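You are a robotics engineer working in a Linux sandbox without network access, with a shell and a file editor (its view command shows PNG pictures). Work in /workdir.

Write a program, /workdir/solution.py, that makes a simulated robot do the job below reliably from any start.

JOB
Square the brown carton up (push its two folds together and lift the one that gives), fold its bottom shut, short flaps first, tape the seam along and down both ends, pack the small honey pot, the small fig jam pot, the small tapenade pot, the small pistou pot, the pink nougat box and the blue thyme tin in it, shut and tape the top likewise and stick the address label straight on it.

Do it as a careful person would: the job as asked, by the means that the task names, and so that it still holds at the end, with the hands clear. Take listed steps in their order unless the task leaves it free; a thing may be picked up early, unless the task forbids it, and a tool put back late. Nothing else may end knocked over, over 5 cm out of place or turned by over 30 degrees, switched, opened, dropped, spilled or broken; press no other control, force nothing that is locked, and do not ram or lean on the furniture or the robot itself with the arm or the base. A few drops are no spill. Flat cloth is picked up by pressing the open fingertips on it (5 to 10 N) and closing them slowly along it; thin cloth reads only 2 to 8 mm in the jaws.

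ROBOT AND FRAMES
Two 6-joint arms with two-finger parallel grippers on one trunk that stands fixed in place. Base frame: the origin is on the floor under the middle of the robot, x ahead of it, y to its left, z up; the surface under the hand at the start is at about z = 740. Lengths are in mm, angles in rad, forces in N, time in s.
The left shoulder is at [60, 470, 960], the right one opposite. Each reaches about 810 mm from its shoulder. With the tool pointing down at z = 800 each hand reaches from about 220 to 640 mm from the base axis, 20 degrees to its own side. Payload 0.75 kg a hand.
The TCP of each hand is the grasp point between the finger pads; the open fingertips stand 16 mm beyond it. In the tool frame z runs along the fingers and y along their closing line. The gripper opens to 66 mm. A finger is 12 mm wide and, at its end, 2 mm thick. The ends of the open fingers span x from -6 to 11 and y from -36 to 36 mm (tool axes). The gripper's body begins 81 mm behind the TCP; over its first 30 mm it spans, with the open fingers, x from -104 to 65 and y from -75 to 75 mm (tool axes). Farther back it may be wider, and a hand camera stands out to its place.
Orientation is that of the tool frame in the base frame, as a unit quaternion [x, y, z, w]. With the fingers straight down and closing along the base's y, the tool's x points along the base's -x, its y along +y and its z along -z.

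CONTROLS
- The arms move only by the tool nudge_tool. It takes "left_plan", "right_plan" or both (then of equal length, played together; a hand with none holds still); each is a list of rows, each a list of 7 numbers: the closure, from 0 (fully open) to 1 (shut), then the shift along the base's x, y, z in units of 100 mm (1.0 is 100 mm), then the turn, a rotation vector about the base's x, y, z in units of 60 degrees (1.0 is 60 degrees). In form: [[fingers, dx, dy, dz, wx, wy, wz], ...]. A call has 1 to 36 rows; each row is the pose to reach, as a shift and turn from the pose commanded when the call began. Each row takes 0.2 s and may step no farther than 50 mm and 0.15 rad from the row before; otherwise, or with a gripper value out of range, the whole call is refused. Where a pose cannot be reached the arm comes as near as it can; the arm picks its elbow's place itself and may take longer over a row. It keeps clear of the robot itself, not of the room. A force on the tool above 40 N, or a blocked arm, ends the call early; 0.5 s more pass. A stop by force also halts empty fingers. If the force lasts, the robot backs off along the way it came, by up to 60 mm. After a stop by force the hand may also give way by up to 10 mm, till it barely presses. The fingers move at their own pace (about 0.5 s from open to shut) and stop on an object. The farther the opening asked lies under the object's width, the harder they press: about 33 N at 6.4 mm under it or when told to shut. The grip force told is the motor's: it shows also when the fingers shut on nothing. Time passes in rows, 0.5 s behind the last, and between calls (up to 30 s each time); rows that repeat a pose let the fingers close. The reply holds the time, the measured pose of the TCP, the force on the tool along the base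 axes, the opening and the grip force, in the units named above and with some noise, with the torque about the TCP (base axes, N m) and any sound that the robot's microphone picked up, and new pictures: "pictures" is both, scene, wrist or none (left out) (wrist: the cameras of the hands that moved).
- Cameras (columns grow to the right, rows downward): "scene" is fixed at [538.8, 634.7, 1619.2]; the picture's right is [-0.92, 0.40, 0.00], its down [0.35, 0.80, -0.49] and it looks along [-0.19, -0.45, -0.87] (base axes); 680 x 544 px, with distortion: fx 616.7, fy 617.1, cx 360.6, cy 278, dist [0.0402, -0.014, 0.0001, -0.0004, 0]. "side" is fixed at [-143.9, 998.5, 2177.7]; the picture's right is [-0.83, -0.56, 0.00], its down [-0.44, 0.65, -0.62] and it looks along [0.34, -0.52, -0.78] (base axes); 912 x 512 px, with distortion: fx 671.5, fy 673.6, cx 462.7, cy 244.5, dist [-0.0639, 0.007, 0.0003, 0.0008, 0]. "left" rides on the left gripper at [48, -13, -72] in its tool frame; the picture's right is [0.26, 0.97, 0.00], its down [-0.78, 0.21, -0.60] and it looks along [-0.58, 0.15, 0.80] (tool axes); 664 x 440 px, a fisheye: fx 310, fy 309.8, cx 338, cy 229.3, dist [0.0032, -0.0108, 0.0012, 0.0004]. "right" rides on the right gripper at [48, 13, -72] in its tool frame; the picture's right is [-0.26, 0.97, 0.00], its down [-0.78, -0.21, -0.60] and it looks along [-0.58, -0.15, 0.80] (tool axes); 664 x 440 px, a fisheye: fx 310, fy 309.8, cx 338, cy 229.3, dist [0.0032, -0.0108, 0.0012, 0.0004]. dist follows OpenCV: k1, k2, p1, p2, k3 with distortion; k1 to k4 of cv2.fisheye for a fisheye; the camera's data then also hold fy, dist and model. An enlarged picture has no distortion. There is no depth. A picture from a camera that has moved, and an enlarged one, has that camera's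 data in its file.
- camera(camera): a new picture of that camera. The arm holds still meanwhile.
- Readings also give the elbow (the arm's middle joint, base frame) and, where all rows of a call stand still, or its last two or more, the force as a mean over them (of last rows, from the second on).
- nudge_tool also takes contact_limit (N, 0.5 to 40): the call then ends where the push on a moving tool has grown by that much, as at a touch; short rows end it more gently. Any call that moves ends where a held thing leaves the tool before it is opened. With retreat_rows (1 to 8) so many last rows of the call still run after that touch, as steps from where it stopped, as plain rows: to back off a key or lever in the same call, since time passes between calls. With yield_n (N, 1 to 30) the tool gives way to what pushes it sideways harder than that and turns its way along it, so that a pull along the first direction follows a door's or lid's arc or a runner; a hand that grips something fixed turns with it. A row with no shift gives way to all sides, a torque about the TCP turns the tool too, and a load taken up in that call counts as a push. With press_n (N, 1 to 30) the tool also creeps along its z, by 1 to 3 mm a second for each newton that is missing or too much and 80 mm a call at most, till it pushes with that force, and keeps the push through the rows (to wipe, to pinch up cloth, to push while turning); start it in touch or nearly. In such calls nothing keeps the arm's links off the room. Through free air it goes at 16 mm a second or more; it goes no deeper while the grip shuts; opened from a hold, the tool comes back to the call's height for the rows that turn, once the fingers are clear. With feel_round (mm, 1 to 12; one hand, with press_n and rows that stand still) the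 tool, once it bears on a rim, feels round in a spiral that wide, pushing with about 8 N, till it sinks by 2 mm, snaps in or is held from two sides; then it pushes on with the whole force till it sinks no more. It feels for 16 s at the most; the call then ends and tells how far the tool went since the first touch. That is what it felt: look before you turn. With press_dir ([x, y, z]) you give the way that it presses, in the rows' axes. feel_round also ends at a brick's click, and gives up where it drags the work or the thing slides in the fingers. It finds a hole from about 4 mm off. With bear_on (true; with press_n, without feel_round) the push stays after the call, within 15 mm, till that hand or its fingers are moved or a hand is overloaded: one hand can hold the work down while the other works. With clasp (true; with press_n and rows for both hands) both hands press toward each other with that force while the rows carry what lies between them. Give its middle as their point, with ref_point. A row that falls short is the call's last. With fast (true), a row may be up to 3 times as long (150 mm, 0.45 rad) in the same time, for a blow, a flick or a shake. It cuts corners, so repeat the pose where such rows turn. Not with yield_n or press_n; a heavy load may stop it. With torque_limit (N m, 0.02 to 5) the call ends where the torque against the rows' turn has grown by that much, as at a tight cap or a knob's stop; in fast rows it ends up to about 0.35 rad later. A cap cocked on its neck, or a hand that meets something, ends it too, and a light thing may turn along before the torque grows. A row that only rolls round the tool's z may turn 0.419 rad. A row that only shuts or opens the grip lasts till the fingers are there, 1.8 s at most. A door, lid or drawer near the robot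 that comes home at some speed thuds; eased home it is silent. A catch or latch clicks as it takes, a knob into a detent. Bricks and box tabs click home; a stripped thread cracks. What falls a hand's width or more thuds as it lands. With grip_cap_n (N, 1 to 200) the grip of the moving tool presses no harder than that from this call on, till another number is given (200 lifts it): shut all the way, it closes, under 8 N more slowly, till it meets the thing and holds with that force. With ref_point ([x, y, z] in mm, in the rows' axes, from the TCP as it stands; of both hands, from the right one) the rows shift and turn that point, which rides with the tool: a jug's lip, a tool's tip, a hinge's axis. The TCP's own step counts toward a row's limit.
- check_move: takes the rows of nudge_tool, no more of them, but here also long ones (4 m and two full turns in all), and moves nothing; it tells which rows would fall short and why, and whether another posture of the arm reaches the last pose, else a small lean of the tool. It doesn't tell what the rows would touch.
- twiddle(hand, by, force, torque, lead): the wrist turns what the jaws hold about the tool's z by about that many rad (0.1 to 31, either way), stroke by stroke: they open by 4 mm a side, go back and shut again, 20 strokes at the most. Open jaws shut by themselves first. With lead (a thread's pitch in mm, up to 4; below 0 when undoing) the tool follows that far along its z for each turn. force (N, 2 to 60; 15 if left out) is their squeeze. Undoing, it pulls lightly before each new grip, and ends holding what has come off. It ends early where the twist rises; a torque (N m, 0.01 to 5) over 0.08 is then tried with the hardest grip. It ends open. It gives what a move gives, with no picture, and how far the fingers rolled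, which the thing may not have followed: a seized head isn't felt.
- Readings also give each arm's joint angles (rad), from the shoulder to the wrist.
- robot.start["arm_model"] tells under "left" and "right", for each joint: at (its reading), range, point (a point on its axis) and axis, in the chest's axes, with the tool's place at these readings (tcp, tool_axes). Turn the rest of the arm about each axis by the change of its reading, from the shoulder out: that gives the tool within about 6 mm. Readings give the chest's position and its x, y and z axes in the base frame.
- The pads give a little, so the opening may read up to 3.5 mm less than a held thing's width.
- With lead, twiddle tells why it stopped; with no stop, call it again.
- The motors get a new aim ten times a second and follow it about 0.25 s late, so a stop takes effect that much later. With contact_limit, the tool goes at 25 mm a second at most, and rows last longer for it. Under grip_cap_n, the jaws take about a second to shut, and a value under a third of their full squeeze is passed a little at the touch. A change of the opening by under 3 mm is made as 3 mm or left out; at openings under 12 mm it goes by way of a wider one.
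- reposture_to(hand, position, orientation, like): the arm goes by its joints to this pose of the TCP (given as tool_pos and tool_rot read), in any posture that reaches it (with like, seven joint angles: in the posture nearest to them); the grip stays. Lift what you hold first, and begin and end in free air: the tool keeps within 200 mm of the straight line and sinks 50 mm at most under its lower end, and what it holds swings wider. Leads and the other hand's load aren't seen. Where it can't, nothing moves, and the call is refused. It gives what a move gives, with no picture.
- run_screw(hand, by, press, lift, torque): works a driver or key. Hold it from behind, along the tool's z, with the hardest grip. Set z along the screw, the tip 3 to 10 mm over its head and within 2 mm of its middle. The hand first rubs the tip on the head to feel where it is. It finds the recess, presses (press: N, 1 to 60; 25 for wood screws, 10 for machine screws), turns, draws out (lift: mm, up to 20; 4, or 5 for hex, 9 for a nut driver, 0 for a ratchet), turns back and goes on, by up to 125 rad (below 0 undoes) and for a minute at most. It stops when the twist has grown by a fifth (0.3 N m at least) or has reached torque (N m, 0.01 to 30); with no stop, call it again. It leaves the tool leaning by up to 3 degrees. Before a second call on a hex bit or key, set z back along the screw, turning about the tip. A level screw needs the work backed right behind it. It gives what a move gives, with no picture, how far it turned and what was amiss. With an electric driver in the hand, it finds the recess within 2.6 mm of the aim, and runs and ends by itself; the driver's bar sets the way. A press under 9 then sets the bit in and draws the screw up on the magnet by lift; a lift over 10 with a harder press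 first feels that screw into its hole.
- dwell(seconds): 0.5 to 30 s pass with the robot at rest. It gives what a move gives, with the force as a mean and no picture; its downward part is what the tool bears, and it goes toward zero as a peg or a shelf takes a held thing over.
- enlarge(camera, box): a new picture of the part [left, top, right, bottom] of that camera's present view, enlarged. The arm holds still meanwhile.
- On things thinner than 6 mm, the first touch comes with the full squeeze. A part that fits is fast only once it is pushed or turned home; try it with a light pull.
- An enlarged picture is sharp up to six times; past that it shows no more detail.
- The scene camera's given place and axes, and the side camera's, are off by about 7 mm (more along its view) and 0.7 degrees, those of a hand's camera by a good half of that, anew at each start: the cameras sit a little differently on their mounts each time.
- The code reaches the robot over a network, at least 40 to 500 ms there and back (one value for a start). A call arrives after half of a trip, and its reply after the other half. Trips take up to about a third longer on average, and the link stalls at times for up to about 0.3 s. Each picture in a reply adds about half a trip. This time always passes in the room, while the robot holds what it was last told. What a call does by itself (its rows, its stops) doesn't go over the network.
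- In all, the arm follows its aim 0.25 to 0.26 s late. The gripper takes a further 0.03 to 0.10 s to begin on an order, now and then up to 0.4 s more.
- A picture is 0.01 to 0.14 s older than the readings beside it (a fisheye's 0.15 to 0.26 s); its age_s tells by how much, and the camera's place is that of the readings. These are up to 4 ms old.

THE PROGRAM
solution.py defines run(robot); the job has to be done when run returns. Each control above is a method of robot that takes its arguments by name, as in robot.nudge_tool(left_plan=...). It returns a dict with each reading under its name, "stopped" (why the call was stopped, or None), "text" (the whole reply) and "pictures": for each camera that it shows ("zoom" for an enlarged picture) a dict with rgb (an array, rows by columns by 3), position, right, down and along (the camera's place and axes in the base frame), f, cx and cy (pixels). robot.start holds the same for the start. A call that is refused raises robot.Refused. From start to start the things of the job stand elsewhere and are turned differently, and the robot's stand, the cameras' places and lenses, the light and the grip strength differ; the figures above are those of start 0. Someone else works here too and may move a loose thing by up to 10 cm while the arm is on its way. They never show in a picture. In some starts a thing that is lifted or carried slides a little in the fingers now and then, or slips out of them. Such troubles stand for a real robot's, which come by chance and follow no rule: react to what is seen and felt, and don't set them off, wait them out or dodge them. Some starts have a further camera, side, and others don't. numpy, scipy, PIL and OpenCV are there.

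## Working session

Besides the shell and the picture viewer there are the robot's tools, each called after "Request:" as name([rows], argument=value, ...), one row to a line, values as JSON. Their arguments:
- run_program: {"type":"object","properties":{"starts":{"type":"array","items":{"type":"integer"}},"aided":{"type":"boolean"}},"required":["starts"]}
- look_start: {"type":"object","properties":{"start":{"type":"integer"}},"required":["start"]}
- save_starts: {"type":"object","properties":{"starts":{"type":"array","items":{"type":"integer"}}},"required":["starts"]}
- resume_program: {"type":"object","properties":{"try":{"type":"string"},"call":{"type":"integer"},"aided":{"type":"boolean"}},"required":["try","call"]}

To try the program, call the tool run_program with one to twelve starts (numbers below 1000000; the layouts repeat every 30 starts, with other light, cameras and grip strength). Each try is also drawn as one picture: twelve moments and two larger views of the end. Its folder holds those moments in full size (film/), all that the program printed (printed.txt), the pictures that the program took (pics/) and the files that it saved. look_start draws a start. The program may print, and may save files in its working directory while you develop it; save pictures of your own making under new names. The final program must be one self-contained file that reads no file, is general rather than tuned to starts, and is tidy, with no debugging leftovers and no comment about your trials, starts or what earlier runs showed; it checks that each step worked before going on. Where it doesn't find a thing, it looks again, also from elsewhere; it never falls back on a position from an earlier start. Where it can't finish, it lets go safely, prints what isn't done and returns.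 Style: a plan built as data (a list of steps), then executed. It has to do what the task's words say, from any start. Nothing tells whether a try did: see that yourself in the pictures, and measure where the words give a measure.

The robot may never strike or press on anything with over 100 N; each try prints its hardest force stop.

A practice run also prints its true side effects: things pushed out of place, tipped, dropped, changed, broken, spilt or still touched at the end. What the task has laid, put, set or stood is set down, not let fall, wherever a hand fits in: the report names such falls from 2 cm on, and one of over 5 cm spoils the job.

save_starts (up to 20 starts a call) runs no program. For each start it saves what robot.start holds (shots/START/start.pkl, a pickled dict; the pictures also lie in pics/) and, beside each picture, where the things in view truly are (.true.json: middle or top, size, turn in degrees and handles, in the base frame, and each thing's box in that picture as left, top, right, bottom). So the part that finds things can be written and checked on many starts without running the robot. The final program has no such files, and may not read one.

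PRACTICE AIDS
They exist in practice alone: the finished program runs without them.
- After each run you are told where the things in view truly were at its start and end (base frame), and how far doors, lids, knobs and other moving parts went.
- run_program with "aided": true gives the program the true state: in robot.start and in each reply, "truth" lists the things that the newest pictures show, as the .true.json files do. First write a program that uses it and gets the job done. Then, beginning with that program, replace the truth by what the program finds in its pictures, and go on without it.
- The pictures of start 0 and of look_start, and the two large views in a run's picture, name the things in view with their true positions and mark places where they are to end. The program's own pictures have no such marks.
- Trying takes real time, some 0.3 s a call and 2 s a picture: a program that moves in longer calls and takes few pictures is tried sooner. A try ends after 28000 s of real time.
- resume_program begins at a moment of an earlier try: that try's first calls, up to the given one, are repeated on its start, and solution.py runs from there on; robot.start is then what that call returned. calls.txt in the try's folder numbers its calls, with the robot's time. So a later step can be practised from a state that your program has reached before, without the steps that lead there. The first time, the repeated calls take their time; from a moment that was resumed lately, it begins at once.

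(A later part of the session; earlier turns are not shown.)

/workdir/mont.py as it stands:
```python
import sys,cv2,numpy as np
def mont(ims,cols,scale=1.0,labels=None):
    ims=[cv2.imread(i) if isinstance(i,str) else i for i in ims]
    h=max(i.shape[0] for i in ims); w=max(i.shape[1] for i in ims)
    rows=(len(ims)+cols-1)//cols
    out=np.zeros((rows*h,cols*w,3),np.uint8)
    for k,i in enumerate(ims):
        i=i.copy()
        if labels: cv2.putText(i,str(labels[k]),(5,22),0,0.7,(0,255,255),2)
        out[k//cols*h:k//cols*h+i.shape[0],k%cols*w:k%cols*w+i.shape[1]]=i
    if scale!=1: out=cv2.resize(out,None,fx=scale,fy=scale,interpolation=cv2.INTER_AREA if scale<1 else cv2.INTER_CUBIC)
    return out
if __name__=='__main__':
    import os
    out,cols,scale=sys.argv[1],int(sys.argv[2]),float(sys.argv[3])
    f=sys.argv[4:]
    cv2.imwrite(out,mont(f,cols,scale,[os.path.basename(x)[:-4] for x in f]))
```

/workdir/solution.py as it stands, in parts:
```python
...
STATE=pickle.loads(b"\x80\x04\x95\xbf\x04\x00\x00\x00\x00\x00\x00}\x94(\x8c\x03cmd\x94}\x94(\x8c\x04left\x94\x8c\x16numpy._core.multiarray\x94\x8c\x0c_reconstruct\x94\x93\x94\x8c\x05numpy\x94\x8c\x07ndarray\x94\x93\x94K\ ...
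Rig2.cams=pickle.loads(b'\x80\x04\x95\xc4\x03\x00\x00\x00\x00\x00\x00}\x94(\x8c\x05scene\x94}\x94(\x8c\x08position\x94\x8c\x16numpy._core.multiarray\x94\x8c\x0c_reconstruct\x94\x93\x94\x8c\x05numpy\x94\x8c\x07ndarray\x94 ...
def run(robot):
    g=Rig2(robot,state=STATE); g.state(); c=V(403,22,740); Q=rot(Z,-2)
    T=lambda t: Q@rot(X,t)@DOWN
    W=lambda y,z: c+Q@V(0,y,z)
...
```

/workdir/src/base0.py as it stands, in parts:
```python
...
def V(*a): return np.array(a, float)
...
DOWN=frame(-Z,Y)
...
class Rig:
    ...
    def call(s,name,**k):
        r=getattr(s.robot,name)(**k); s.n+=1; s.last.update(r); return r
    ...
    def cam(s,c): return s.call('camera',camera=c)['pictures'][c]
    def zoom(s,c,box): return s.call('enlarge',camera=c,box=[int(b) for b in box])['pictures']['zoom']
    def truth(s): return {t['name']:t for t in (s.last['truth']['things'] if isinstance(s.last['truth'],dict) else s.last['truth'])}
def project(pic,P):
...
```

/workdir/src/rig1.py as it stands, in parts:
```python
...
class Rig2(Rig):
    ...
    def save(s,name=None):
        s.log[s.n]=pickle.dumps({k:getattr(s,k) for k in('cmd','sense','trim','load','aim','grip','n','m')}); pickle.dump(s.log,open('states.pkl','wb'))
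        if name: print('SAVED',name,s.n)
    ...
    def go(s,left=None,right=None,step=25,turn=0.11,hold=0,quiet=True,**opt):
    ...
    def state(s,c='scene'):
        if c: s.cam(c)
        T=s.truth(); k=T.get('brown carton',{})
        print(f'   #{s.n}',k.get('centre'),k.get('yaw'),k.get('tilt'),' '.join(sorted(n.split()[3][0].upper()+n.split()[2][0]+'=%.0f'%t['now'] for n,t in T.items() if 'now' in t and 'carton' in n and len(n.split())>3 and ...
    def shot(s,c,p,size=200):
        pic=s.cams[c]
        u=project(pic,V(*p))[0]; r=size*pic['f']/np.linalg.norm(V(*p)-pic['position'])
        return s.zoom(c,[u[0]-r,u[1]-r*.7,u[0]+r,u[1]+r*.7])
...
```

```bash
cd /workdir && cat src/base0.py && cat src/rig1.py && cat mk.sh
```

```text
import numpy as np, cv2, pickle, json
from scipy.spatial.transform import Rotation as Rot
np.set_printoptions(precision=1, suppress=True, linewidth=200)
SIDES = ('left', 'right')
def V(*a): return np.array(a, float)
def unit(v): v=np.asarray(v,float); return v/np.linalg.norm(v)
def rot(axis, deg): return Rot.from_rotvec(unit(axis)*np.radians(deg)).as_matrix()
def rotvec(R): return Rot.from_matrix(R).as_rotvec()
X,Y,Z=np.eye(3)
def frame(z, y):
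    z=unit(z); y=unit(np.asarray(y,float)-z*np.dot(z,y)); return np.column_stack([np.cross(y,z),y,z])
DOWN=frame(-Z,Y)
def Ry(a): c,s=np.cos(a),np.sin(a); return np.array([[c,0,s],[0,1,0],[-s,0,c]])
def Rz(a): c,s=np.cos(a),np.sin(a); return np.array([[c,-s,0],[s,c,0],[0,0,1]])
SH={'left':V(60,470,960),'right':V(60,-470,960)}
SG={'left':-1,'right':1}
LIM=np.array([[-3.054,3.054],[-1.815,1.2217],[0.035,3.106],[-3.054,3.054],[-1.8326,2.199],[-3.054,3.054]])
def fk(side,q):
    s=SG[side]; R=Rz(s*q[0])@Ry(q[1]); p=SH[side]+R@V(59.55,0,300)
    R=R@Ry(q[2]); p=p+R@V(0,0,300); R=R@Rz(s*q[3])@Ry(q[4])@Rz(s*q[5])
    return p+R@V(0,0,199.7),R
def ik(side,p,R,flip=False):
    s=SG[side]; w=p-199.7*R[:,2]-SH[side]; az=np.arctan2(w[1],w[0]); r=np.hypot(w[0],w[1]); d=np.linalg.norm(w)
    a=np.hypot(59.55,300); b=300; off=np.arctan2(59.55,300)
    c=(d*d-a*a-b*b)/(2*a*b)
    if abs(c)>1: return None
    e=np.arccos(c); q2=np.arctan2(r,w[2])-np.arctan2(b*np.sin(e),a+b*np.cos(e))-off; q3=e+off
    M=(Rz(az)@Ry(q2+q3)).T@R
    q5=np.arccos(np.clip(M[2,2],-1,1)); q4=np.arctan2(M[1,2],M[0,2]); q6=np.arctan2(M[2,1],-M[2,0])
    if flip: q5=-q5; q4=(q4+2*np.pi)%(2*np.pi)-np.pi; q6=(q6+2*np.pi)%(2*np.pi)-np.pi
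    return V(s*az,q2,q3,s*q4,q5,s*q6)
class Rig:
    def __init__(s,robot,cmd=None,grip=None):
        s.robot=robot; s.last=dict(robot.start); s.n=0
        s.cmd=cmd or {h:s.pose(h) for h in SIDES}
        s.grip=grip or {h:0.0 for h in SIDES}
    def pose(s,h): return V(*s.last[h+'_tool_pos']),Rot.from_quat(s.last[h+'_tool_rot']).as_matrix()
    def force(s,h): return V(*s.last[h+'_ft_force'])
    def q(s,h): return np.delete(V(*s.last[h+'_joint angles']),2)
    def call(s,name,**k):
        r=getattr(s.robot,name)(**k); s.n+=1; s.last.update(r); return r
    def move(s,left=None,right=None,step=30,turn=0.12,hold=0,quiet=False,**opt):
        """waypoints (p,R[,grip]); both lists of the same length"""
        ways={h:(w if isinstance(w,list) else [w]) for h,w in (('left',left),('right',right)) if w is not None}
        rows={h:[] for h in ways}; cur={h:(*s.cmd[h],s.grip[h]) for h in ways}
        for k in range(max(len(w) for w in ways.values())):
            tg={}
            for h,w in ways.items():
                t=w[min(k,len(w)-1)]
                tg[h]=(cur[h][0] if t[0] is None else V(*t[0]),cur[h][1] if t[1] is None else t[1],t[2] if len(t)>2 else cur[h][2])
            n=max(1,int(np.ceil(max(max(np.linalg.norm(tg[h][0]-cur[h][0])/step,np.linalg.norm(rotvec(tg[h][1]@cur[h][1].T))/turn) for h in ways))))
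            for h in ways:
                w=rotvec(tg[h][1]@cur[h][1].T)
                for i in range(1,n+1): rows[h].append((cur[h][0]+(tg[h][0]-cur[h][0])*i/n,Rot.from_rotvec(w*i/n).as_matrix()@cur[h][1],tg[h][2]))
            cur=tg
        for h in ways: rows[h]+=[rows[h][-1]]*hold
        N=len(next(iter(rows.values())))
        for a in range(0,N,36):
            plan={h+'_plan':[[float(g),*((p-s.cmd[h][0])/100).tolist(),*(rotvec(R@s.cmd[h][1].T)/np.radians(60)).tolist()] for p,R,g in rows[h][a:a+36]] for h in ways}
            r=s.call('nudge_tool',**plan,**opt)
            for h in ways: p,R,g=rows[h][a:a+36][-1]; s.cmd[h]=(p,R); s.grip[h]=g
            if not quiet:
                for h in ways:
                    p,R=s.pose(h)
                    print(f'#{s.n} t={r["clock"]:.1f} {h} cmd',s.cmd[h][0],'err',p-s.cmd[h][0],np.degrees(rotvec(R@s.cmd[h][1].T)),'F',s.force(h),'gap',r[h+'_finger_gap'],r[h+'_grasp_force'])
            extra=[l for l in r['text'].split('\n') if not l.startswith(('stops so far','stopped in','clock','left_','right_','chest','left joints','right joints'))]
            if extra: print('   ',extra)
            if r['stopped']:
                print('   STOPPED',r['stopped'])
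                for h in ways: s.cmd[h]=s.pose(h)
                break
        return r
    def cam(s,c): return s.call('camera',camera=c)['pictures'][c]
    def zoom(s,c,box): return s.call('enlarge',camera=c,box=[int(b) for b in box])['pictures']['zoom']
    def truth(s): return {t['name']:t for t in (s.last['truth']['things'] if isinstance(s.last['truth'],dict) else s.last['truth'])}
def project(pic,P):
    d=np.atleast_2d(P)-V(*pic['position']); c=d@np.array([pic['right'],pic['down'],pic['along']]).T
    k=pic.get('dist'); 
    if pic.get('model')=='fisheye':
        r=np.hypot(c[:,0],c[:,1]); t=np.arctan2(r,c[:,2]); t2=t*t; m=t*(1+t2*(k[0]+t2*(k[1]+t2*(k[2]+t2*k[3]))))/np.maximum(r,1e-9); x,y=c[:,0]*m,c[:,1]*m
    else:
        x,y=c[:,0]/c[:,2],c[:,1]/c[:,2]
        if k is not None:
            r2=x*x+y*y; m=1+r2*(k[0]+r2*(k[1]+r2*k[4])); x,y=x*m+2*k[2]*x*y+k[3]*(r2+2*x*x),y*m+k[2]*(r2+2*y*y)+2*k[3]*x*y
    return np.column_stack([pic['f']*x+pic['cx'],pic.get('fy',pic['f'])*y+pic['cy']])
CAL3={'left':dict(dq=[-.11,1.04-.05*6,-.68+.1*3,-.08,-1.45,8.16],base=[-8.3,-.7,1.0],tilt=[.18,-.44,0],mount=[5,2.15,1.08,-.02,-.12,-.08]),
      'right':dict(dq=[.57,1.41-.07*6,-1.66+.17*3,-1.31,2.01,-.45],base=[3.8,-1.7,1.5],tilt=[.21,.13,.02],mount=[1.6,3.25,-.64,-.05,0,0])}
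SAG=np.radians([0,.179,.177,.63,.43,1]); H0=np.radians([.27,.158,.325,.138,.08,.28]); H1=np.radians([0,.083,.027,0,0,0]); LAG=np.radians([0,.08,.15,.14,.15,.12])
GIVE=np.radians([.47,.216,.252,.73,1.55,5.5])
def expm(w): return Rot.from_rotvec(w).as_matrix()
def torques(side,q,load=None):
    s=SG[side]; R1=Rz(s*q[0]); R2=R1@Ry(q[1]); e=SH[side]+R2@V(59.55,0,300); R3=R2@Ry(q[2]); w=e+R3@V(0,0,300); R4=R3@Rz(s*q[3]); R5=R4@Ry(q[4]); R6=R5@Rz(s*q[5])
    pts=np.array([SH[side],SH[side],e,w,w,w]); ax=np.array([s*Z,R1[:,1],R1[:,1],s*R3[:,2],R4[:,1],s*R5[:,2]])
    m=[(1,.79,SH[side]+R2@V(20,0,206)),(2,.32,e+R3@V(0,0,105)),(3,.41,e+R3@V(0,0,250)),(4,.115,w+R5@V(0,0,46)),(5,.55,w+R6@V(-12,0,112))]
    one=lambda k,c: (ax[:,1]*(c-pts)[:,0]-ax[:,0]*(c-pts)[:,1])*9.81e-3*k
    return sum(one(k,c)*(np.arange(6)<=l) for l,k,c in m),(one(load[0],w+R6@(load[1]+199.7*Z)) if load else np.zeros(6))
def near_ik(h,p,R,ref):
    c=[q for q in (ik(h,p,R),ik(h,p,R,True)) if q is not None]
    if not c: raise ValueError(f'{h} cannot reach {p}')
    return min(c,key=lambda q:np.abs(q-ref)[3:].sum())
class Rig2(Rig):
    def __init__(s,robot,cal=CAL3,state=None):
        Rig.__init__(s,robot); s.cal=cal; s.log={}; s.m={}; s.load={h:None for h in SIDES}
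        s.sense={h:np.zeros(6) for h in SIDES}; s.trim={h:np.zeros(6) for h in SIDES}
        if state: s.__dict__.update(state)
        else: s.aim={h:s.true(h) for h in SIDES}
    def save(s,name=None):
        s.log[s.n]=pickle.dumps({k:getattr(s,k) for k in('cmd','sense','trim','load','aim','grip','n','m')}); pickle.dump(s.log,open('states.pkl','wb'))
        if name: print('SAVED',name,s.n)
    def tp(s,h,y=0):
        p,R=s.true(h); return p+16*R[:,2]+y*R[:,1]
    def qm(s,h): return near_ik(h,*s.pose(h),s.q(h))
    def true(s,h):
        c=s.cal[h]; p,R=fk(h,s.qm(h)+np.radians(c['dq'])); B=expm(np.radians(c['tilt']))
        return SH[h]+B@(p-SH[h])+c['base'],B@R
    def qfor(s,h,p,R,ref):
        c=s.cal[h]; B=expm(np.radians(c['tilt']))
        return near_ik(h,SH[h]+B.T@(p-c['base']-SH[h]),B.T@R,ref)-np.radians(c['dq'])
    def jump(s,h,p,R,like=None):
        q=s.qfor(h,V(*p),R,s.q(h) if like is None else like); c=fk(h,q-SAG*torques(h,q)[0])
        r=s.call('reposture_to',hand=h,position=c[0].tolist(),orientation=Rot.from_matrix(c[1]).as_quat().tolist(),like=np.insert(q,2,0).tolist())
        if r['stopped']: print('   STOPPED',r['stopped'])
        s.cmd[h]=c; s.aim[h]=(V(*p),R); s.sense[h]*=0; s.save()
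    def go(s,left=None,right=None,step=25,turn=0.11,hold=0,quiet=True,**opt):
        ways={h:(w if isinstance(w,list) else [w]) for h,w in (('left',left),('right',right)) if w is not None}
        rows={h:[] for h in ways}; cur={h:(*s.aim[h],s.grip[h]) for h in ways}
        for k in range(max(len(w) for w in ways.values())):
            tg={}
            for h,w in ways.items():
                t=w[min(k,len(w)-1)]
                tg[h]=(cur[h][0] if t[0] is None else V(*t[0]),cur[h][1] if t[1] is None else t[1],t[2] if len(t)>2 else cur[h][2])
            n=max(1,int(np.ceil(max(max(np.linalg.norm(tg[h][0]-cur[h][0])/step,np.linalg.norm(rotvec(tg[h][1]@cur[h][1].T))/turn) for h in ways))))
            for h in ways:
                w=rotvec(tg[h][1]@cur[h][1].T)
                for i in range(1,n+1): rows[h].append((cur[h][0]+(tg[h][0]-cur[h][0])*i/n,expm(w*i/n)@cur[h][1],tg[h][2]))
            cur=tg
        out={}
        for h in ways:
            rows[h]+=[rows[h][-1]]*hold; q=s.qm(h); out[h]=[]; clear(h,rows[h],OBST)
            for p,R,g in rows[h]:
                q1=s.qfor(h,p,R,q); d=q1-q; s.sense[h]=np.clip(s.sense[h]+d/np.radians(.04),-1,1)
                if abs(d).max()>.5: print('JUMP',h,p,np.round(q1,2).tolist())
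                q=q1
                if ((q<LIM[:,0])|(q>LIM[:,1])).any(): print('LIMIT',h,p,np.round(q,2).tolist())
                own,extra=torques(h,q,s.load[h])
                out[h].append((*fk(h,q-SAG*own-GIVE*extra+(H0+H1*abs(own+extra))*s.sense[h]-s.trim[h]),g))
        r=s.move(**out,step=49.5,turn=.149,quiet=True,**opt)
        for h in ways:
            s.aim[h]=s.true(h) if r['stopped'] else cur[h][:2]
            if not quiet: s.tell(h)
        s.save(); return r
    def tell(s,h):
        p,R=s.true(h); print(f'#{s.n} t{s.last["clock"]:.0f} {h[0]} at',p,'err',p-s.aim[h][0],np.degrees(rotvec(R@s.aim[h][1].T)),'F',s.force(h),'gap',s.last[h+'_finger_gap'],s.last[h+'_grasp_force'])
    def settle(s,*hs,n=1,gain=.8):
        for _ in range(n):
            for h in hs: s.trim[h]=s.trim[h]+gain*(s.qm(h)-s.qfor(h,*s.aim[h],s.q(h)))
            s.go(**{h:(None,None) for h in hs})
    def state(s,c='scene'):
        if c: s.cam(c)
        T=s.truth(); k=T.get('brown carton',{})
        print(f'   #{s.n}',k.get('centre'),k.get('yaw'),k.get('tilt'),' '.join(sorted(n.split()[3][0].upper()+n.split()[2][0]+'=%.0f'%t['now'] for n,t in T.items() if 'now' in t and 'carton' in n and len(n.split())>3 and abs(t['now'])>.9))); s.save(); return T
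    def shot(s,c,p,size=200):
        pic=s.cams[c]
        u=project(pic,V(*p))[0]; r=size*pic['f']/np.linalg.norm(V(*p)-pic['position'])
        return s.zoom(c,[u[0]-r,u[1]-r*.7,u[0]+r,u[1]+r*.7])
def tip(p,R,y=0): return (V(*p)-16*R[:,2]-y*R[:,1],R)
def grid(x,y,b,n=(3,3,2)): return np.stack(np.meshgrid(np.linspace(*x,n[0]),np.linspace(*y,n[1]),16-np.linspace(*b,n[2])),-1).reshape(-1,3)
def hand_points(h,gap):
    P={'rail':np.vstack([grid((-17,19),(-76,76),(89,105),(2,9,2)),grid((-36,30),(-76,76),(107,118),(3,9,2))]),
       'eye':grid((40,64),(SG[h]*13-12,SG[h]*13+12),(88,110),(2,2,2)),'d405':np.vstack([grid((-104,-104),(-25,25),(111,111),(1,3,1)),grid((-115,-70),(-25,25),(135,155),(3,3,2)),grid((-65,-65),(-25,25),(128,128),(1,3,1))]),
       'wrist':grid((-32,38),(-40,40),(130,230),(3,3,5))}
    F=[]
    for b,x0,x1,y0,y1 in((20,-9,14,2,10),(38,-16,18,3,18),(55,-22,22,5,25),(70,-28,29,6,26)):
        for sg in(-1,1): F.append(grid((x0,x1),(sg*(gap/2+y0),sg*(gap/2+y1)),(b,b),(3,2,1)))
    P['finger']=np.vstack(F); return P
def box_dist(P,b): c,R,hf=b; d=np.abs((P-c)@R)-hf; return np.linalg.norm(np.maximum(d,0),axis=1)+np.minimum(d.max(1),0)
OBST={'table':(V(600,0,640),np.eye(3),V(355,900,100)),'goods':(V(349,409,765),np.eye(3),V(70,106,25)),'feeder':(V(510,-265,777),np.eye(3),V(75,60,40)),'gun':(V(440,-400,769),np.eye(3),V(154,63,29)),'platform':(V(0,0,780),np.eye(3),V(165,600,53))}
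def clear(h,rows,obst,lim=4):
    worst={}
    for p,R,g in rows:
        for n,P in hand_points(h,66*(1-g)).items():
            for o,b in obst.items():
                d=box_dist(p+P@R.T,b).min()
                if d<worst.get((n,o),lim): worst[n,o]=round(d)
    if worst: print('   NEAR',h,worst)
#!/bin/bash
# mk.sh exp.py [run call] [start]
cd /workdir; cat src/base0.py src/vis0.py src/rig1.py > solution.py
python3 - "$2" "$3" "${4:-3}" >> solution.py <<'P'
import sys,pickle,glob
if not sys.argv[1]: print('STATE=None')
else:
    d=glob.glob('runs/%03d_*'%int(sys.argv[1]))[0]; n=int(sys.argv[2])
    try: b=pickle.load(open(d+'/states.pkl','rb'))[n]
    except FileNotFoundError: b=open(f'{d}/state_{n}.pkl','rb').read()
    print('STATE=pickle.loads(%r)'%b)
s=pickle.load(open(f'shots/{sys.argv[3]}/start.pkl','rb'))
print('Rig2.cams=pickle.loads(%r)'%pickle.dumps({c:{k:v for k,v in s['pictures'][c].items() if k!='rgb'} for c in('scene','side')}))
P
cat "$1" >> solution.py
```

```bash
cd /workdir; ls runs/028_start3 runs/028_start3/pics runs/028_start3/film; cat exp/e9.py; cat exp/e11.py; cat mv.py; cat shots/3/pics/*scene*.true.json 2>/dev/null | head -c 6000; ls shots/3 shots/3/*
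```

```text
runs/028_start3:
calls.txt
film
film.png
pics
printed.txt
solution.py
states.pkl

runs/028_start3/film:
00_56s.png
01_59s.png
02_59s.png
03_65s.png
04_65s.png
05_72s.png
06_72s.png
07_78s.png
08_78s.png
09_80s.png
10_80s.png
11_80s.png

runs/028_start3/pics:
040_scene.json
040_scene.png
053_scene.json
053_scene.png
def run(robot):
    g=Rig2(robot,state=STATE); k=g.state(None)['brown carton']; c=V(*k['centre']); c[2]=740; Q=rot(Z,k['yaw']+90)
    T=lambda t: Q@rot(X,t)@DOWN
    W=lambda y,z: c+Q@V(0,y,z)
    def L(y,z,t): R=Q@rot(X,-t)@rot(Z,90)@DOWN; return (W(y,z)-R@V(9,0,16),R)
    def P(): p,R=g.true('left'); print('  tips',p+R@V(9,0,16)-c,g.force('left'),g.tp('right',-33)-c,g.force('right'),end=''); g.state(None)
    g.go(left=[L(112,40,22),L(112,14,22)],right=[tip(W(-305,40),T(16),-33),tip(W(-305,14),T(16),-33)]); P()
    g.go(left=L(112,2.5,22),right=tip(W(-305,9.5),T(16),-33),step=5,hold=1); P()
    for d in (4,22):
        g.go(left=L(105-d,3,22),right=tip(W(-295+d,9.5),T(16),-33),step=3,hold=1); P()
    def C(a,d,s=0): a=np.radians(a); return W(-105-(190-s)*np.cos(a)+d,3.5+(190-s)*np.sin(a))
    g.go(right=tip(C(7,22),T(16),-33),step=4,hold=3); P()
    g.go(left=L(90,4,24),right=tip(C(11,18),T(45),-33),step=4,turn=.04,hold=3); P()
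    for a,s in((20,12),(32,20),(45,25)):
        c=c-12*Y
        g.go(left=L(98,4,24),right=tip(C(a,6,s)-s*.3*Z,T(45),-33),step=5); P()
    g.shot('scene',W(-90,40),300)
    c=c-40*Y
    g.go(left=L(104,4,24),right=tip(C(60,0,25),T(45),-33),step=8,turn=.04); P()
    g.go(left=L(107,8,41),turn=.04); P()
    for a in (75,90):
        g.go(right=tip(C(a,-3,25),T(45),-33),step=8); P()
    g.go(right=tip(C(90,-30,25),T(45),-33),step=4); P(); g.call('dwell',seconds=3); g.state()
def run(robot):
    g=Rig2(robot,state=STATE); g.state(); c=V(403,22,740); Q=rot(Z,-2)
    T=lambda t: Q@rot(X,t)@DOWN
    W=lambda y,z: c+Q@V(0,y,z)
    def P(): print('  r',g.tp('right',-33)-c,g.tp('right',-33)-g.aim['right'][0]-g.aim['right'][1]@V(0,-33,16),g.force('right'),end=''); g.state(None)
    def C(a,s=0): a=np.radians(a); return W(-105-(190-s)*np.cos(a),3.5+(190-s)*np.sin(a))
    for a in (125,140,150):
        g.go(right=tip(C(a,10)-4*Z,T(25),-33),step=8); P()
    for aa in ((140,130,120),(110,100),(90,),(80,),(70,)):
        g.go(right=[tip(C(a,-1),T(25),-33) for a in aa],step=8); P()
    g.go(right=tip(C(70,-50),T(30),-33),step=25); g.state()
# usage: mv.py RUN(last|number) cols scale pattern...   -> v/a.png
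import sys,glob,os,cv2
from mont import mont
run=sys.argv[1]
d=sorted(glob.glob('runs/*'),key=lambda x:int(os.path.basename(x).split('_')[0]))
d=d[-1] if run=='last' else [x for x in d if int(os.path.basename(x).split('_')[0])==int(run)][0]
f=[]
for p in sys.argv[4:]:
    f+=sorted(glob.glob(f'{d}/pics/{p}.png'))+sorted(glob.glob(f'{d}/{p}.png'))+sorted(glob.glob(f'{d}/{p}.jpg'))
if os.path.exists('v/a.png'): os.remove('v/a.png')
m=mont(f,int(sys.argv[2]),float(sys.argv[3]),[os.path.basename(x)[:-4] for x in f]); cv2.imwrite('v/a.png',m); print(d,len(f),m.shape)
{"time_s": 0.0, "things": [{"name": "brown carton", "centre": [440.0, 125.0, 742.0], "size": [210.0, 91.0, 4.0], "yaw": -90.0, "tilt": 0, "foot_top_z": [740.0, 743.0], "box": [273, 319, 391, 374]}, {"name": "small honey pot", "centre": [395.0, 328.0, 769.0], "size": [49.0, 49.0, 42.0], "yaw": -179.0, "tilt": 0, "foot_top_z": [748.0, 790.0], "box": [425, 335, 456, 371]}, {"name": "brown carton inside", "top": [400.0, 125.0, 838.0], "size": [198.0, 178.0], "yaw": -90.0}, {"name": "small fig jam pot", "centre": [307.0, 326.0, 769.0], "size": [49.0, 49.0, 42.0], "yaw": -179.0, "tilt": 0, "foot_top_z": [748.0, 790.0], "box": [448, 299, 478, 333]}, {"name": "small tapenade pot", "centre": [393.0, 410.0, 769.0], "size": [49.0, 49.0, 42.0], "yaw": -179.0, "tilt": 0, "foot_top_z": [748.0, 790.0], "box": [469, 357, 503, 395]}, {"name": "small pistou pot", "centre": [305.0, 408.0, 769.0], "size": [49.0, 49.0, 42.0], "yaw": -179.0, "tilt": 0, "foot_top_z": [748.0, 790.0], "box": [490, 319, 523, 355]}, {"name": "pink nougat box", "centre": [392.0, 492.0, 762.0], "size": [40.0, 70.0, 28.0], "yaw": -179.0, "tilt": 0, "foot_top_z": [748.0, 776.0], "box": [505, 379, 560, 426]}, {"name": "blue thyme tin", "centre": [304.0, 490.0,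 765.0], "size": [45.0, 62.0, 34.0], "yaw": -179.0, "tilt": 0, "foot_top_z": [748.0, 782.0], "box": [527, 338, 576, 383]}, {"name": "address label", "centre": [492.0, -265.0, 815.0], "size": [92.0, 110.0, 0.0], "yaw": -90.0, "tilt": 0, "foot_top_z": [814.0, 816.0], "box": [101, 205, 180, 260]}, {"name": "brown carton back bottom flap", "centre": [346.0, -65.0, 752.0], "handles": [[306.0, -99.0, 752.0]], "moves": "turns", "axis": [0.0, -1.0, 0.0], "pivot": [394.0, -65.0, 752.0], "now": 0.0, "shut_open": [90.0, 0.0], "box": [223, 212, 333, 285]}, {"name": "brown carton back wall", "centre": [440.0, -65.0, 752.0], "moves": "turns", "axis": [-1.0, 0.0, 0.0], "pivot": [440.0, -170.0, 750.0], "now": 178.0, "shut_open": [90.0, 0.0], "box": [188, 240, 306, 320]}, {"name": "brown carton left bottom flap", "centre": [350.0, 135.0, 749.0], "handles": [[310.0, 104.0, 750.0]], "moves": "turns", "axis": [0.0, -1.0, 0.03], "pivot": [398.0, 135.0, 749.0], "now": 0.0, "shut_open": [90.0, 0.0], "box": [306, 255, 415, 334]}, {"name": "brown carton front bottom flap", "centre": [346.0, 125.0, 742.0], "handles": [[306.0, 159.0, 742.0]], "moves": "turns", "axis": [0.0, 1.0, 0.0], "pivot": [394.0, 125.0, 742.0], "now": 0.0, "shut_open": [90.0, 0.0], "box": [305, 255, 416, 334]}, {"name": "brown carton left wall", "centre": [440.0, 135.0, 749.0], "moves": "turns", "axis": [-1.0, 0.0, 0.0], "pivot": [440.0, 40.0, 751.0], "now": 2.0, "shut_open": [90.0, 0.0], "box": [277, 286, 390, 371]}, {"name": "preserves board", "centre": [349.0, 409.0, 744.0], "size": [180.0, 250.0, 8.0], "yaw": -179.0, "tilt": 0, "foot_top_z": [740.0, 748.0], "box": [405, 296, 582, 445]}, {"name": "brown carton back top flap", "centre": [534.0, -65.0, 752.0], "handles": [[574.0, -65.0, 752.0]], "moves": "turns", "axis": [0.0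, 1.0, 0.0], "pivot": [486.0, -65.0, 752.0], "now": 0.0, "shut_open": [90.0, 0.0], "box": [153, 271, 274, 359]}]}shots/3/start.pkl

shots/3:
pics
start.pkl

shots/3/pics:
000_left.json
000_left.png
000_left.true.json
000_right.json
000_right.png
000_right.true.json
000_scene.json
000_scene.png
000_scene.true.json
000_side.json
000_side.png
000_side.true.json
```

View /workdir/start0/pics/000_scene.png

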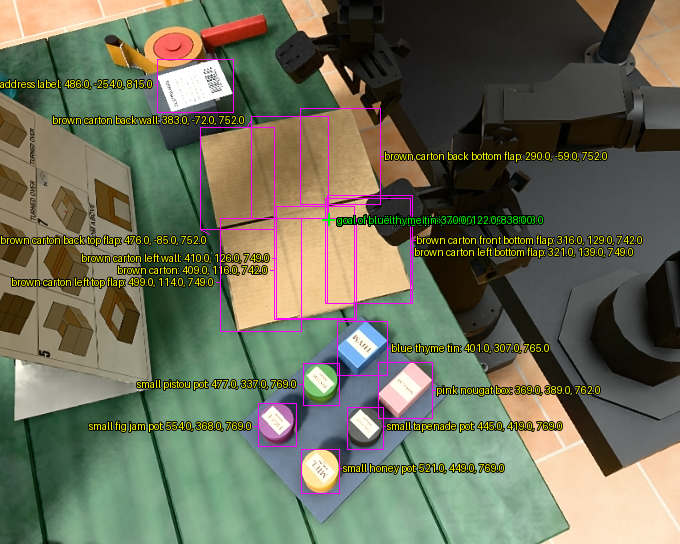

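```bash
cd /workdir && cat runs/028_start3/calls.txt | tail -8; tail -20 runs/028_start3/printed.txt; python3 mv.py 28 2 1 '053_scene' 'film/11*'; ls runs/*/pics | grep -c png; ls v
```

```text
30 65.1 s nudge_tool
31 69.1 s nudge_tool
32 72.0 s nudge_tool
33 73.9 s nudge_tool
34 75.8 s nudge_tool
35 77.7 s nudge_tool
36 79.2 s nudge_tool
37 79.5 s camera
   #27 [403.0, 22.0, 742.0] -92.0 0 Wb=69 Wl=111 Wr=111
  r [ -1.4   1.3 151.2] [-1.3  3.1  4.2] [ -9.1 -10.1   0.4]   #28 [400.0, 6.0, 742.0] -92.0 0 Wb=50 Wl=130 Wr=130
  r [  8.6  33.5 138.9] [ 7.5  0.7 23.7] [ -7.9 -14.4  12.1]   #29 [408.0, 25.0, 742.0] -92.0 0 Wb=45 Wl=135 Wr=135
  r [ 16.9  55.3 138.4] [15.1  4.5 48.9] [-10.7 -19.4  22.2]   #30 [416.0, 47.0, 742.0] -92.0 0 Wb=45 Wl=135 Wr=135
  r [ -0.1  -7.7 171.3] [0.2 1.8 2.4] [10.3 13.3  2. ]   #31 [405.0, 26.0, 742.0] -92.0 0 Wb=61 Wl=119 Wr=119
  r [ -0.8 -71.4 192.5] [1.7 0.4 0.9] [9.  9.7 1.7]   #32 [405.0, 26.0, 742.0] -92.0 0 Wb=81 Wl=99 Wr=99
  r [  -3.3 -104.   195.2] [0.4 1.  0.7] [ 8.7  8.7 -0.1]   #33 [405.0, 26.0, 742.0] -92.0 0 Wb=91 Wl=89 Wr=89
  r [  -4.9 -137.7  192. ] [-0.1  0.4  0.4] [8.3 7.1 0.4]   #34 [405.0, 26.0, 742.0] -92.0 0 Wb=91 Wl=89 Wr=89
  r [  -6.  -169.5  182.8] [-0.1  0.8 -0.2] [ 7.3  7.  -1. ]   #35 [405.0, 26.0, 742.0] -92.0 0 Wb=91 Wr=89
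   #37 [405.0, 26.0, 742.0] -92.0 0 Wb=91 Wl=89 Wr=89
runs/028_start3 2 (544, 1360, 3)
239
a.png
b.png
cal3.pkl
mask_left.npy
mask_right.npy
```

View /workdir/v/a.png

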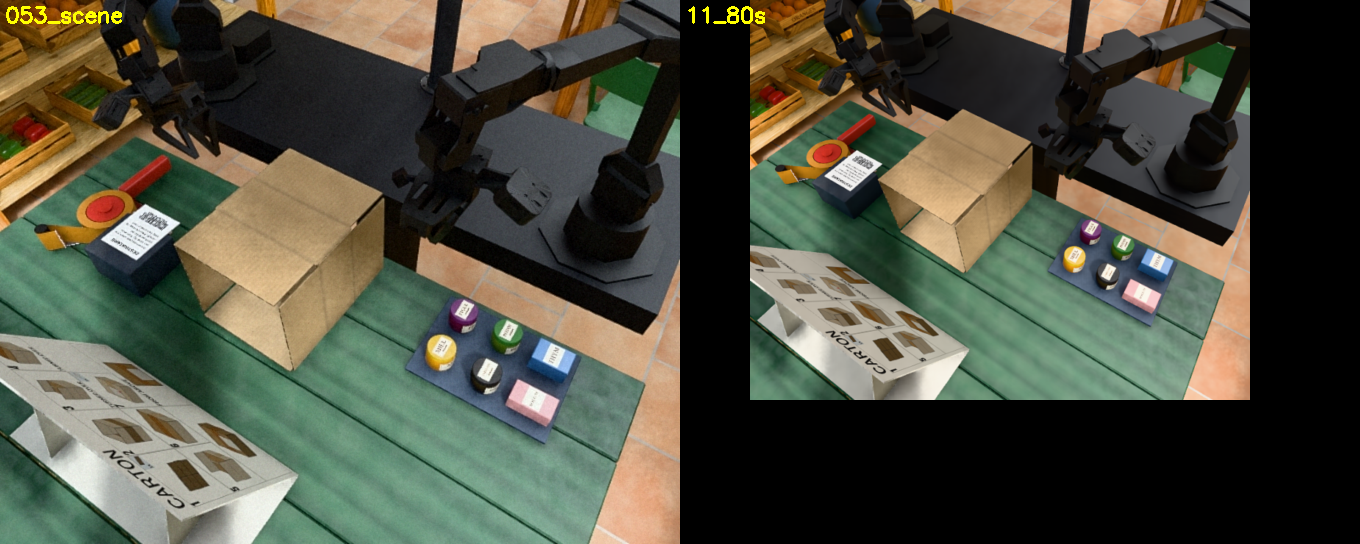

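```bash
cd /workdir && cat > exp/e12.py <<'E'
def gun(g):
    T=g.truth()
    for n,t in T.items():
        if 'tape' in n and 'tapen' not in n: print('   ',{k:v for k,v in t.items() if k!='box'})
def run(robot):
    g=Rig2(robot,state=STATE); g.state(None)
    g.go(right=(V(400,-250,1000),DOWN)); g.go(right=(V(480,-400,920),DOWN)); p=g.cam('right'); gun(g)
    u=project(p,V(500,-400,780))[0]; g.zoom('right',[u[0]-130,u[1]-150,u[0]+130,u[1]+150])
    g.go(right=(V(385,-417,830),DOWN),hold=3,quiet=False)
    g.go(right=(V(385,-417,765),DOWN),step=12,hold=2,quiet=False); g.cam('right')
    g.go(right=(None,None,1),hold=3,quiet=False); g.cam('right'); gun(g)
    g.go(right=(V(385,-417,850),DOWN),step=8,hold=3,quiet=False); g.cam('right'); gun(g)
    g.shot('scene',V(440,-400,830),200); gun(g); g.save()
E
./mk.sh exp/e12.py 28 37
```

```text
(no output)
```

Request:
resume_program(try="runs/028_start3", call=37, aided=true)

```text
start 3: the program crashed; ended at 85 s after 4 calls; force stops 0; side effects: none; picture: runs/029_start3/film.png
truly, at the start (base frame, mm): brown carton middle [440.0, 125.0, 742.0], turned -90.0 degrees; small honey pot middle [395.0, 328.0, 769.0], turned -179.0 degrees; brown carton inside top [400.0, 125.0, 838.0], turned -90.0 degrees; small fig jam pot middle [307.0, 326.0, 769.0], turned -179.0 degrees; small tapenade pot middle [393.0, 410.0, 769.0], turned -179.0 degrees; small pistou pot middle [305.0, 408.0, 769.0], turned -179.0 degrees; pink nougat box middle [392.0, 492.0, 762.0], turned -179.0 degrees; blue thyme tin middle [304.0, 490.0, 765.0], turned -179.0 degrees; address label middle [492.0, -265.0, 815.0], turned -90.0 degrees; brown carton back bottom flap middle [346.0, -65.0, 752.0], turned to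 0.0 degrees (shut 90.0, open 0.0); brown carton back wall middle [440.0, -65.0, 752.0], turned to 178.0 degrees (shut 90.0, open 0.0); brown carton left bottom flap middle [350.0, 135.0, 749.0], turned to 0.0 degrees (shut 90.0, open 0.0); brown carton front bottom flap middle [346.0, 125.0, 742.0], turned to 0.0 degrees (shut 90.0, open 0.0); brown carton left wall middle [440.0, 135.0, 749.0], turned to 2.0 degrees (shut 90.0, open 0.0); preserves board middle [349.0, 409.0, 744.0], turned -179.0 degrees; brown carton back top flap middle [534.0, -65.0, 752.0], turned to 0.0 degrees (shut 90.0, open 0.0)
truly, at the end (base frame, mm): brown carton middle [405.0, 26.0, 742.0], turned -92.0 degrees; small honey pot middle [395.0, 328.0, 769.0], turned -179.0 degrees; small fig jam pot middle [307.0, 326.0, 769.0], turned -179.0 degrees; small tapenade pot middle [393.0, 410.0, 769.0], turned -179.0 degrees; small pistou pot middle [305.0, 408.0, 769.0], turned -179.0 degrees; pink nougat box middle [392.0, 492.0, 762.0], turned -179.0 degrees; blue thyme tin middle [304.0, 490.0, 765.0], turned -179.0 degrees; address label middle [492.0, -265.0, 815.0], turned -90.0 degrees; red tape gun middle [440.0, -400.0, 769.0], turned 0.0 degrees; label feeder middle [520.0, -265.0, 777.0], turned -90.0 degrees; brown carton left wall middle [409.0, 131.0, 839.0], turned to 88.6 degrees (shut 90.0, open 0.0); brown carton left bottom flap middle [320.0, 134.0, 839.0], turned to 0.0 degrees (shut 90.0, open 0.0); brown carton left top flap middle [499.0, 127.0, 839.0], turned to 0.0 degrees (shut 90.0, open 0.0); brown carton back wall middle [405.0, 22.0, 935.0], turned to 91.4 degrees (shut 90.0, open 0.0); brown carton back bottom flap middle [311.0, 25.0, 935.0], turned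 to 0.0 degrees (shut 90.0, open 0.0); brown carton back top flap middle [499.0, 18.0, 935.0], turned to 0.0 degrees (shut 90.0, open 0.0)
truly, parts that move: brown carton back bottom flap turns from 90 (shut) to 0 (open) degrees: 0 at the start, 0 to 0 on the way, 0 at the end; brown carton back wall turns from 90 (shut) to 0 (open) degrees: 178 at the start, 45 to 178 on the way, 91.4 at the end; brown carton left bottom flap turns from 90 (shut) to 0 (open) degrees: 0 at the start, 0 to 0 on the way, 0 at the end; brown carton front bottom flap turns from 90 (shut) to 0 (open) degrees: 0 at the start, 0 to 0 on the way, 0 at the end; brown carton left wall turns from 90 (shut) to 0 (open) degrees: 2 at the start, 2 to 135 on the way, 88.6 at the end; brown carton back top flap turns from 90 (shut) to 0 (open) degrees: 0 at the start, 0 to 0 on the way, 0 at the end; brown carton right wall turns from 90 (shut) to 0 (open) degrees: 110.6 at the start, 88.6 to 135 on the way, 88.6 at the end; brown carton right top flap turns from 90 (shut) to 0 (open) degrees: 0 at the start, 0 to 0 on the way, 0 at the end
   #37 [405.0, 26.0, 742.0] -92.0 0 Wb=91 Wl=89 Wr=89
    {'name': 'red tape gun', 'centre': [440.0, -400.0, 769.0], 'size': [307.0, 125.0, 58.0], 'yaw': 0.0, 'tilt': 0, 'foot_top_z': [740.0, 798.0], 'handles': [[347.0, -417.0, 769.0]]}
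Traceback (most recent call last):
  File "solution.py", line 256, in run
    u=project(p,V(500,-400,780))[0]; g.zoom('right',[u[0]-130,u[1]-150,u[0]+130,u[1]+150])
                                     ~~~~~~^^^^^^^^^^^^^^^^^^^^^^^^^^^^^^^^^^^^^^^^^^^^^^^
  File "solution.py", line 74, in zoom
    def zoom(s,c,box): return s.call('enlarge',camera=c,box=[int(b) for b in box])['pictures']['zoom']
                              ~~~~~~^^^^^^^^^^^^^^^^^^^^^^^^^^^^^^^^^^^^^^^^^^^^^^
  File "solution.py", line 41, in call
    r=getattr(s.robot,name)(**k); s.n+=1; s.last.update(r); return r
Refused: -24 is not a number from 0 to 440
```

```bash
cd /workdir && python3 - <<'E'
import re
s=open('src/base0.py').read()
s=s.replace("def zoom(s,c,box): return s.call('enlarge',camera=c,box=[int(b) for b in box])['pictures']['zoom']","def zoom(s,c,box):\n        w,h={'scene':(680,544),'side':(912,512)}.get(c,(664,440)); return s.call('enlarge',camera=c,box=[int(np.clip(b,0,m)) for b,m in zip(box,(w,h,w,h))])['pictures']['zoom']")
open('src/base0.py','w').write(s)
E
./mk.sh exp/e12.py 28 37
```

```text
(no output)
```

Request:
resume_program(try="runs/028_start3", call=37, aided=true)

```text
start 3: the program ran to its end; ended at 98 s after 12 calls; force stops 0; side effects: pc gun was pushed out of place; pc gun is still touched; picture: runs/030_start3/film.png
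truly, at the start (base frame, mm): brown carton middle [440.0, 125.0, 742.0], turned -90.0 degrees; small honey pot middle [395.0, 328.0, 769.0], turned -179.0 degrees; brown carton inside top [400.0, 125.0, 838.0], turned -90.0 degrees; small fig jam pot middle [307.0, 326.0, 769.0], turned -179.0 degrees; small tapenade pot middle [393.0, 410.0, 769.0], turned -179.0 degrees; small pistou pot middle [305.0, 408.0, 769.0], turned -179.0 degrees; pink nougat box middle [392.0, 492.0, 762.0], turned -179.0 degrees; blue thyme tin middle [304.0, 490.0, 765.0], turned -179.0 degrees; address label middle [492.0, -265.0, 815.0], turned -90.0 degrees; brown carton back bottom flap middle [346.0, -65.0, 752.0], turned to 0.0 degrees (shut 90.0, open 0.0); brown carton back wall middle [440.0, -65.0, 752.0], turned to 178.0 degrees (shut 90.0, open 0.0); brown carton left bottom flap middle [350.0, 135.0, 749.0], turned to 0.0 degrees (shut 90.0, open 0.0); brown carton front bottom flap middle [346.0, 125.0, 742.0], turned to 0.0 degrees (shut 90.0, open 0.0); brown carton left wall middle [440.0, 135.0, 749.0], turned to 2.0 degrees (shut 90.0, open 0.0); preserves board middle [349.0, 409.0, 744.0], turned -179.0 degrees; brown carton back top flap middle [534.0, -65.0, 752.0], turned to 0.0 degrees (shut 90.0, open 0.0)
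truly, at the end (base frame, mm): brown carton middle [405.0, 26.0, 742.0], turned -92.0 degrees; small honey pot middle [395.0, 328.0, 769.0], turned -179.0 degrees; small fig jam pot middle [307.0, 326.0, 769.0], turned -179.0 degrees; small tapenade pot middle [393.0, 410.0, 769.0], turned -179.0 degrees; small pistou pot middle [305.0, 408.0, 769.0], turned -179.0 degrees; pink nougat box middle [392.0, 492.0, 762.0], turned -179.0 degrees; blue thyme tin middle [304.0, 490.0, 765.0], turned -179.0 degrees; address label middle [492.0, -265.0, 815.0], turned -90.0 degrees; red tape gun middle [437.0, -399.0, 825.0], turned 0.0 degrees; label feeder middle [520.0, -265.0, 777.0], turned -90.0 degrees; brown carton left wall middle [409.0, 131.0, 839.0], turned to 88.6 degrees (shut 90.0, open 0.0); brown carton left bottom flap middle [320.0, 134.0, 839.0], turned to 0.0 degrees (shut 90.0, open 0.0); brown carton left top flap middle [499.0, 127.0, 839.0], turned to 0.0 degrees (shut 90.0, open 0.0); brown carton back wall middle [405.0, 22.0, 935.0], turned to 91.4 degrees (shut 90.0, open 0.0); brown carton back bottom flap middle [311.0, 25.0, 935.0], turned to 0.0 degrees (shut 90.0, open 0.0); brown carton back top flap middle [499.0, 18.0, 935.0], turned to 0.0 degrees (shut 90.0, open 0.0)
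truly, parts that move: brown carton back bottom flap turns from 90 (shut) to 0 (open) degrees: 0 at the start, 0 to 0 on the way, 0 at the end; brown carton back wall turns from 90 (shut) to 0 (open) degrees: 178 at the start, 91.4 to 178 on the way, 91.4 at the end; brown carton left bottom flap turns from 90 (shut) to 0 (open) degrees: 0 at the start, 0 to 0 on the way, 0 at the end; brown carton front bottom flap turns from 90 (shut) to 0 (open) degrees: 0 at the start, 0 to 0 on the way, 0 at the end; brown carton left wall turns from 90 (shut) to 0 (open) degrees: 2 at the start, 2 to 88.6 on the way, 88.6 at the end; brown carton back top flap turns from 90 (shut) to 0 (open) degrees: 0 at the start, 0 to 0 on the way, 0 at the end; brown carton right wall turns from 90 (shut) to 0 (open) degrees: 88.6 at the start, 88.6 to 88.6 on the way, 88.6 at the end; brown carton right bottom flap turns from 90 (shut) to 0 (open) degrees: -0 at the start, -0 to -0 on the way, -0 at the end
   #37 [405.0, 26.0, 742.0] -92.0 0 Wb=91 Wl=89 Wr=89
    {'name': 'red tape gun', 'centre': [440.0, -400.0, 769.0], 'size': [307.0, 125.0, 58.0], 'yaw': 0.0, 'tilt': 0, 'foot_top_z': [740.0, 798.0], 'handles': [[347.0, -417.0, 769.0]]}
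#42 t88 r at [ 385.1 -416.9  830.2] err [0.1 0.1 0.2] [0.2 0.1 0.2] F [ 6.8  2.1 -2.4] gap 66.0 0.0
   NEAR right {('finger', 'gun'): -29}
#43 t90 r at [ 384.6 -416.5  764.9] err [-0.4  0.5 -0.1] [0.  0.1 0.2] F [1.7 0.6 3.7] gap 66.0 0.1
   NEAR right {('finger', 'gun'): -29}
#45 t93 r at [ 384.5 -417.7  763.9] err [-0.5 -0.7 -1.1] [-0.1  0.  -0. ] F [4.1 2.5 1.1] gap 21.8 32.6
    {'name': 'red tape gun', 'centre': [440.0, -400.0, 769.0], 'size': [307.0, 125.0, 58.0], 'yaw': 0.0, 'tilt': 0, 'foot_top_z': [740.0, 798.0], 'handles': [[347.0, -417.0, 769.0]]}
   NEAR right {('finger', 'gun'): -21}
#47 t97 r at [ 381.8 -416.8  847.1] err [-3.2  0.2 -2.9] [-0.3  0.8  0.2] F [ 0.4 -0.6 -9.6] gap 21.8 33.0
    {'name': 'red tape gun', 'centre': [437.0, -399.0, 825.0], 'size': [307.0, 125.0, 58.0], 'yaw': 0.0, 'tilt': 24, 'foot_top_z': [735.0, 914.0], 'handles': [[352.0, -416.0, 863.0]]}
    {'name': 'red tape gun', 'centre': [437.0, -399.0, 825.0], 'size': [307.0, 125.0, 58.0], 'yaw': 0.0, 'tilt': 24, 'foot_top_z': [735.0, 915.0], 'handles': [[352.0, -416.0, 863.0]]}
```

```bash
cd /workdir && ls runs/030_start3/pics; python3 mv.py 30 2 1 '*right' '*zoom'
```

```text
055_scene.json
055_scene.png
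058_right.json
058_right.png
059_zoom.json
059_zoom.png
064_right.json
064_right.png
066_right.json
066_right.png
069_right.json
069_right.png
070_zoom.json
070_zoom.png
runs/030_start3 6 (1992, 1360, 3)
```

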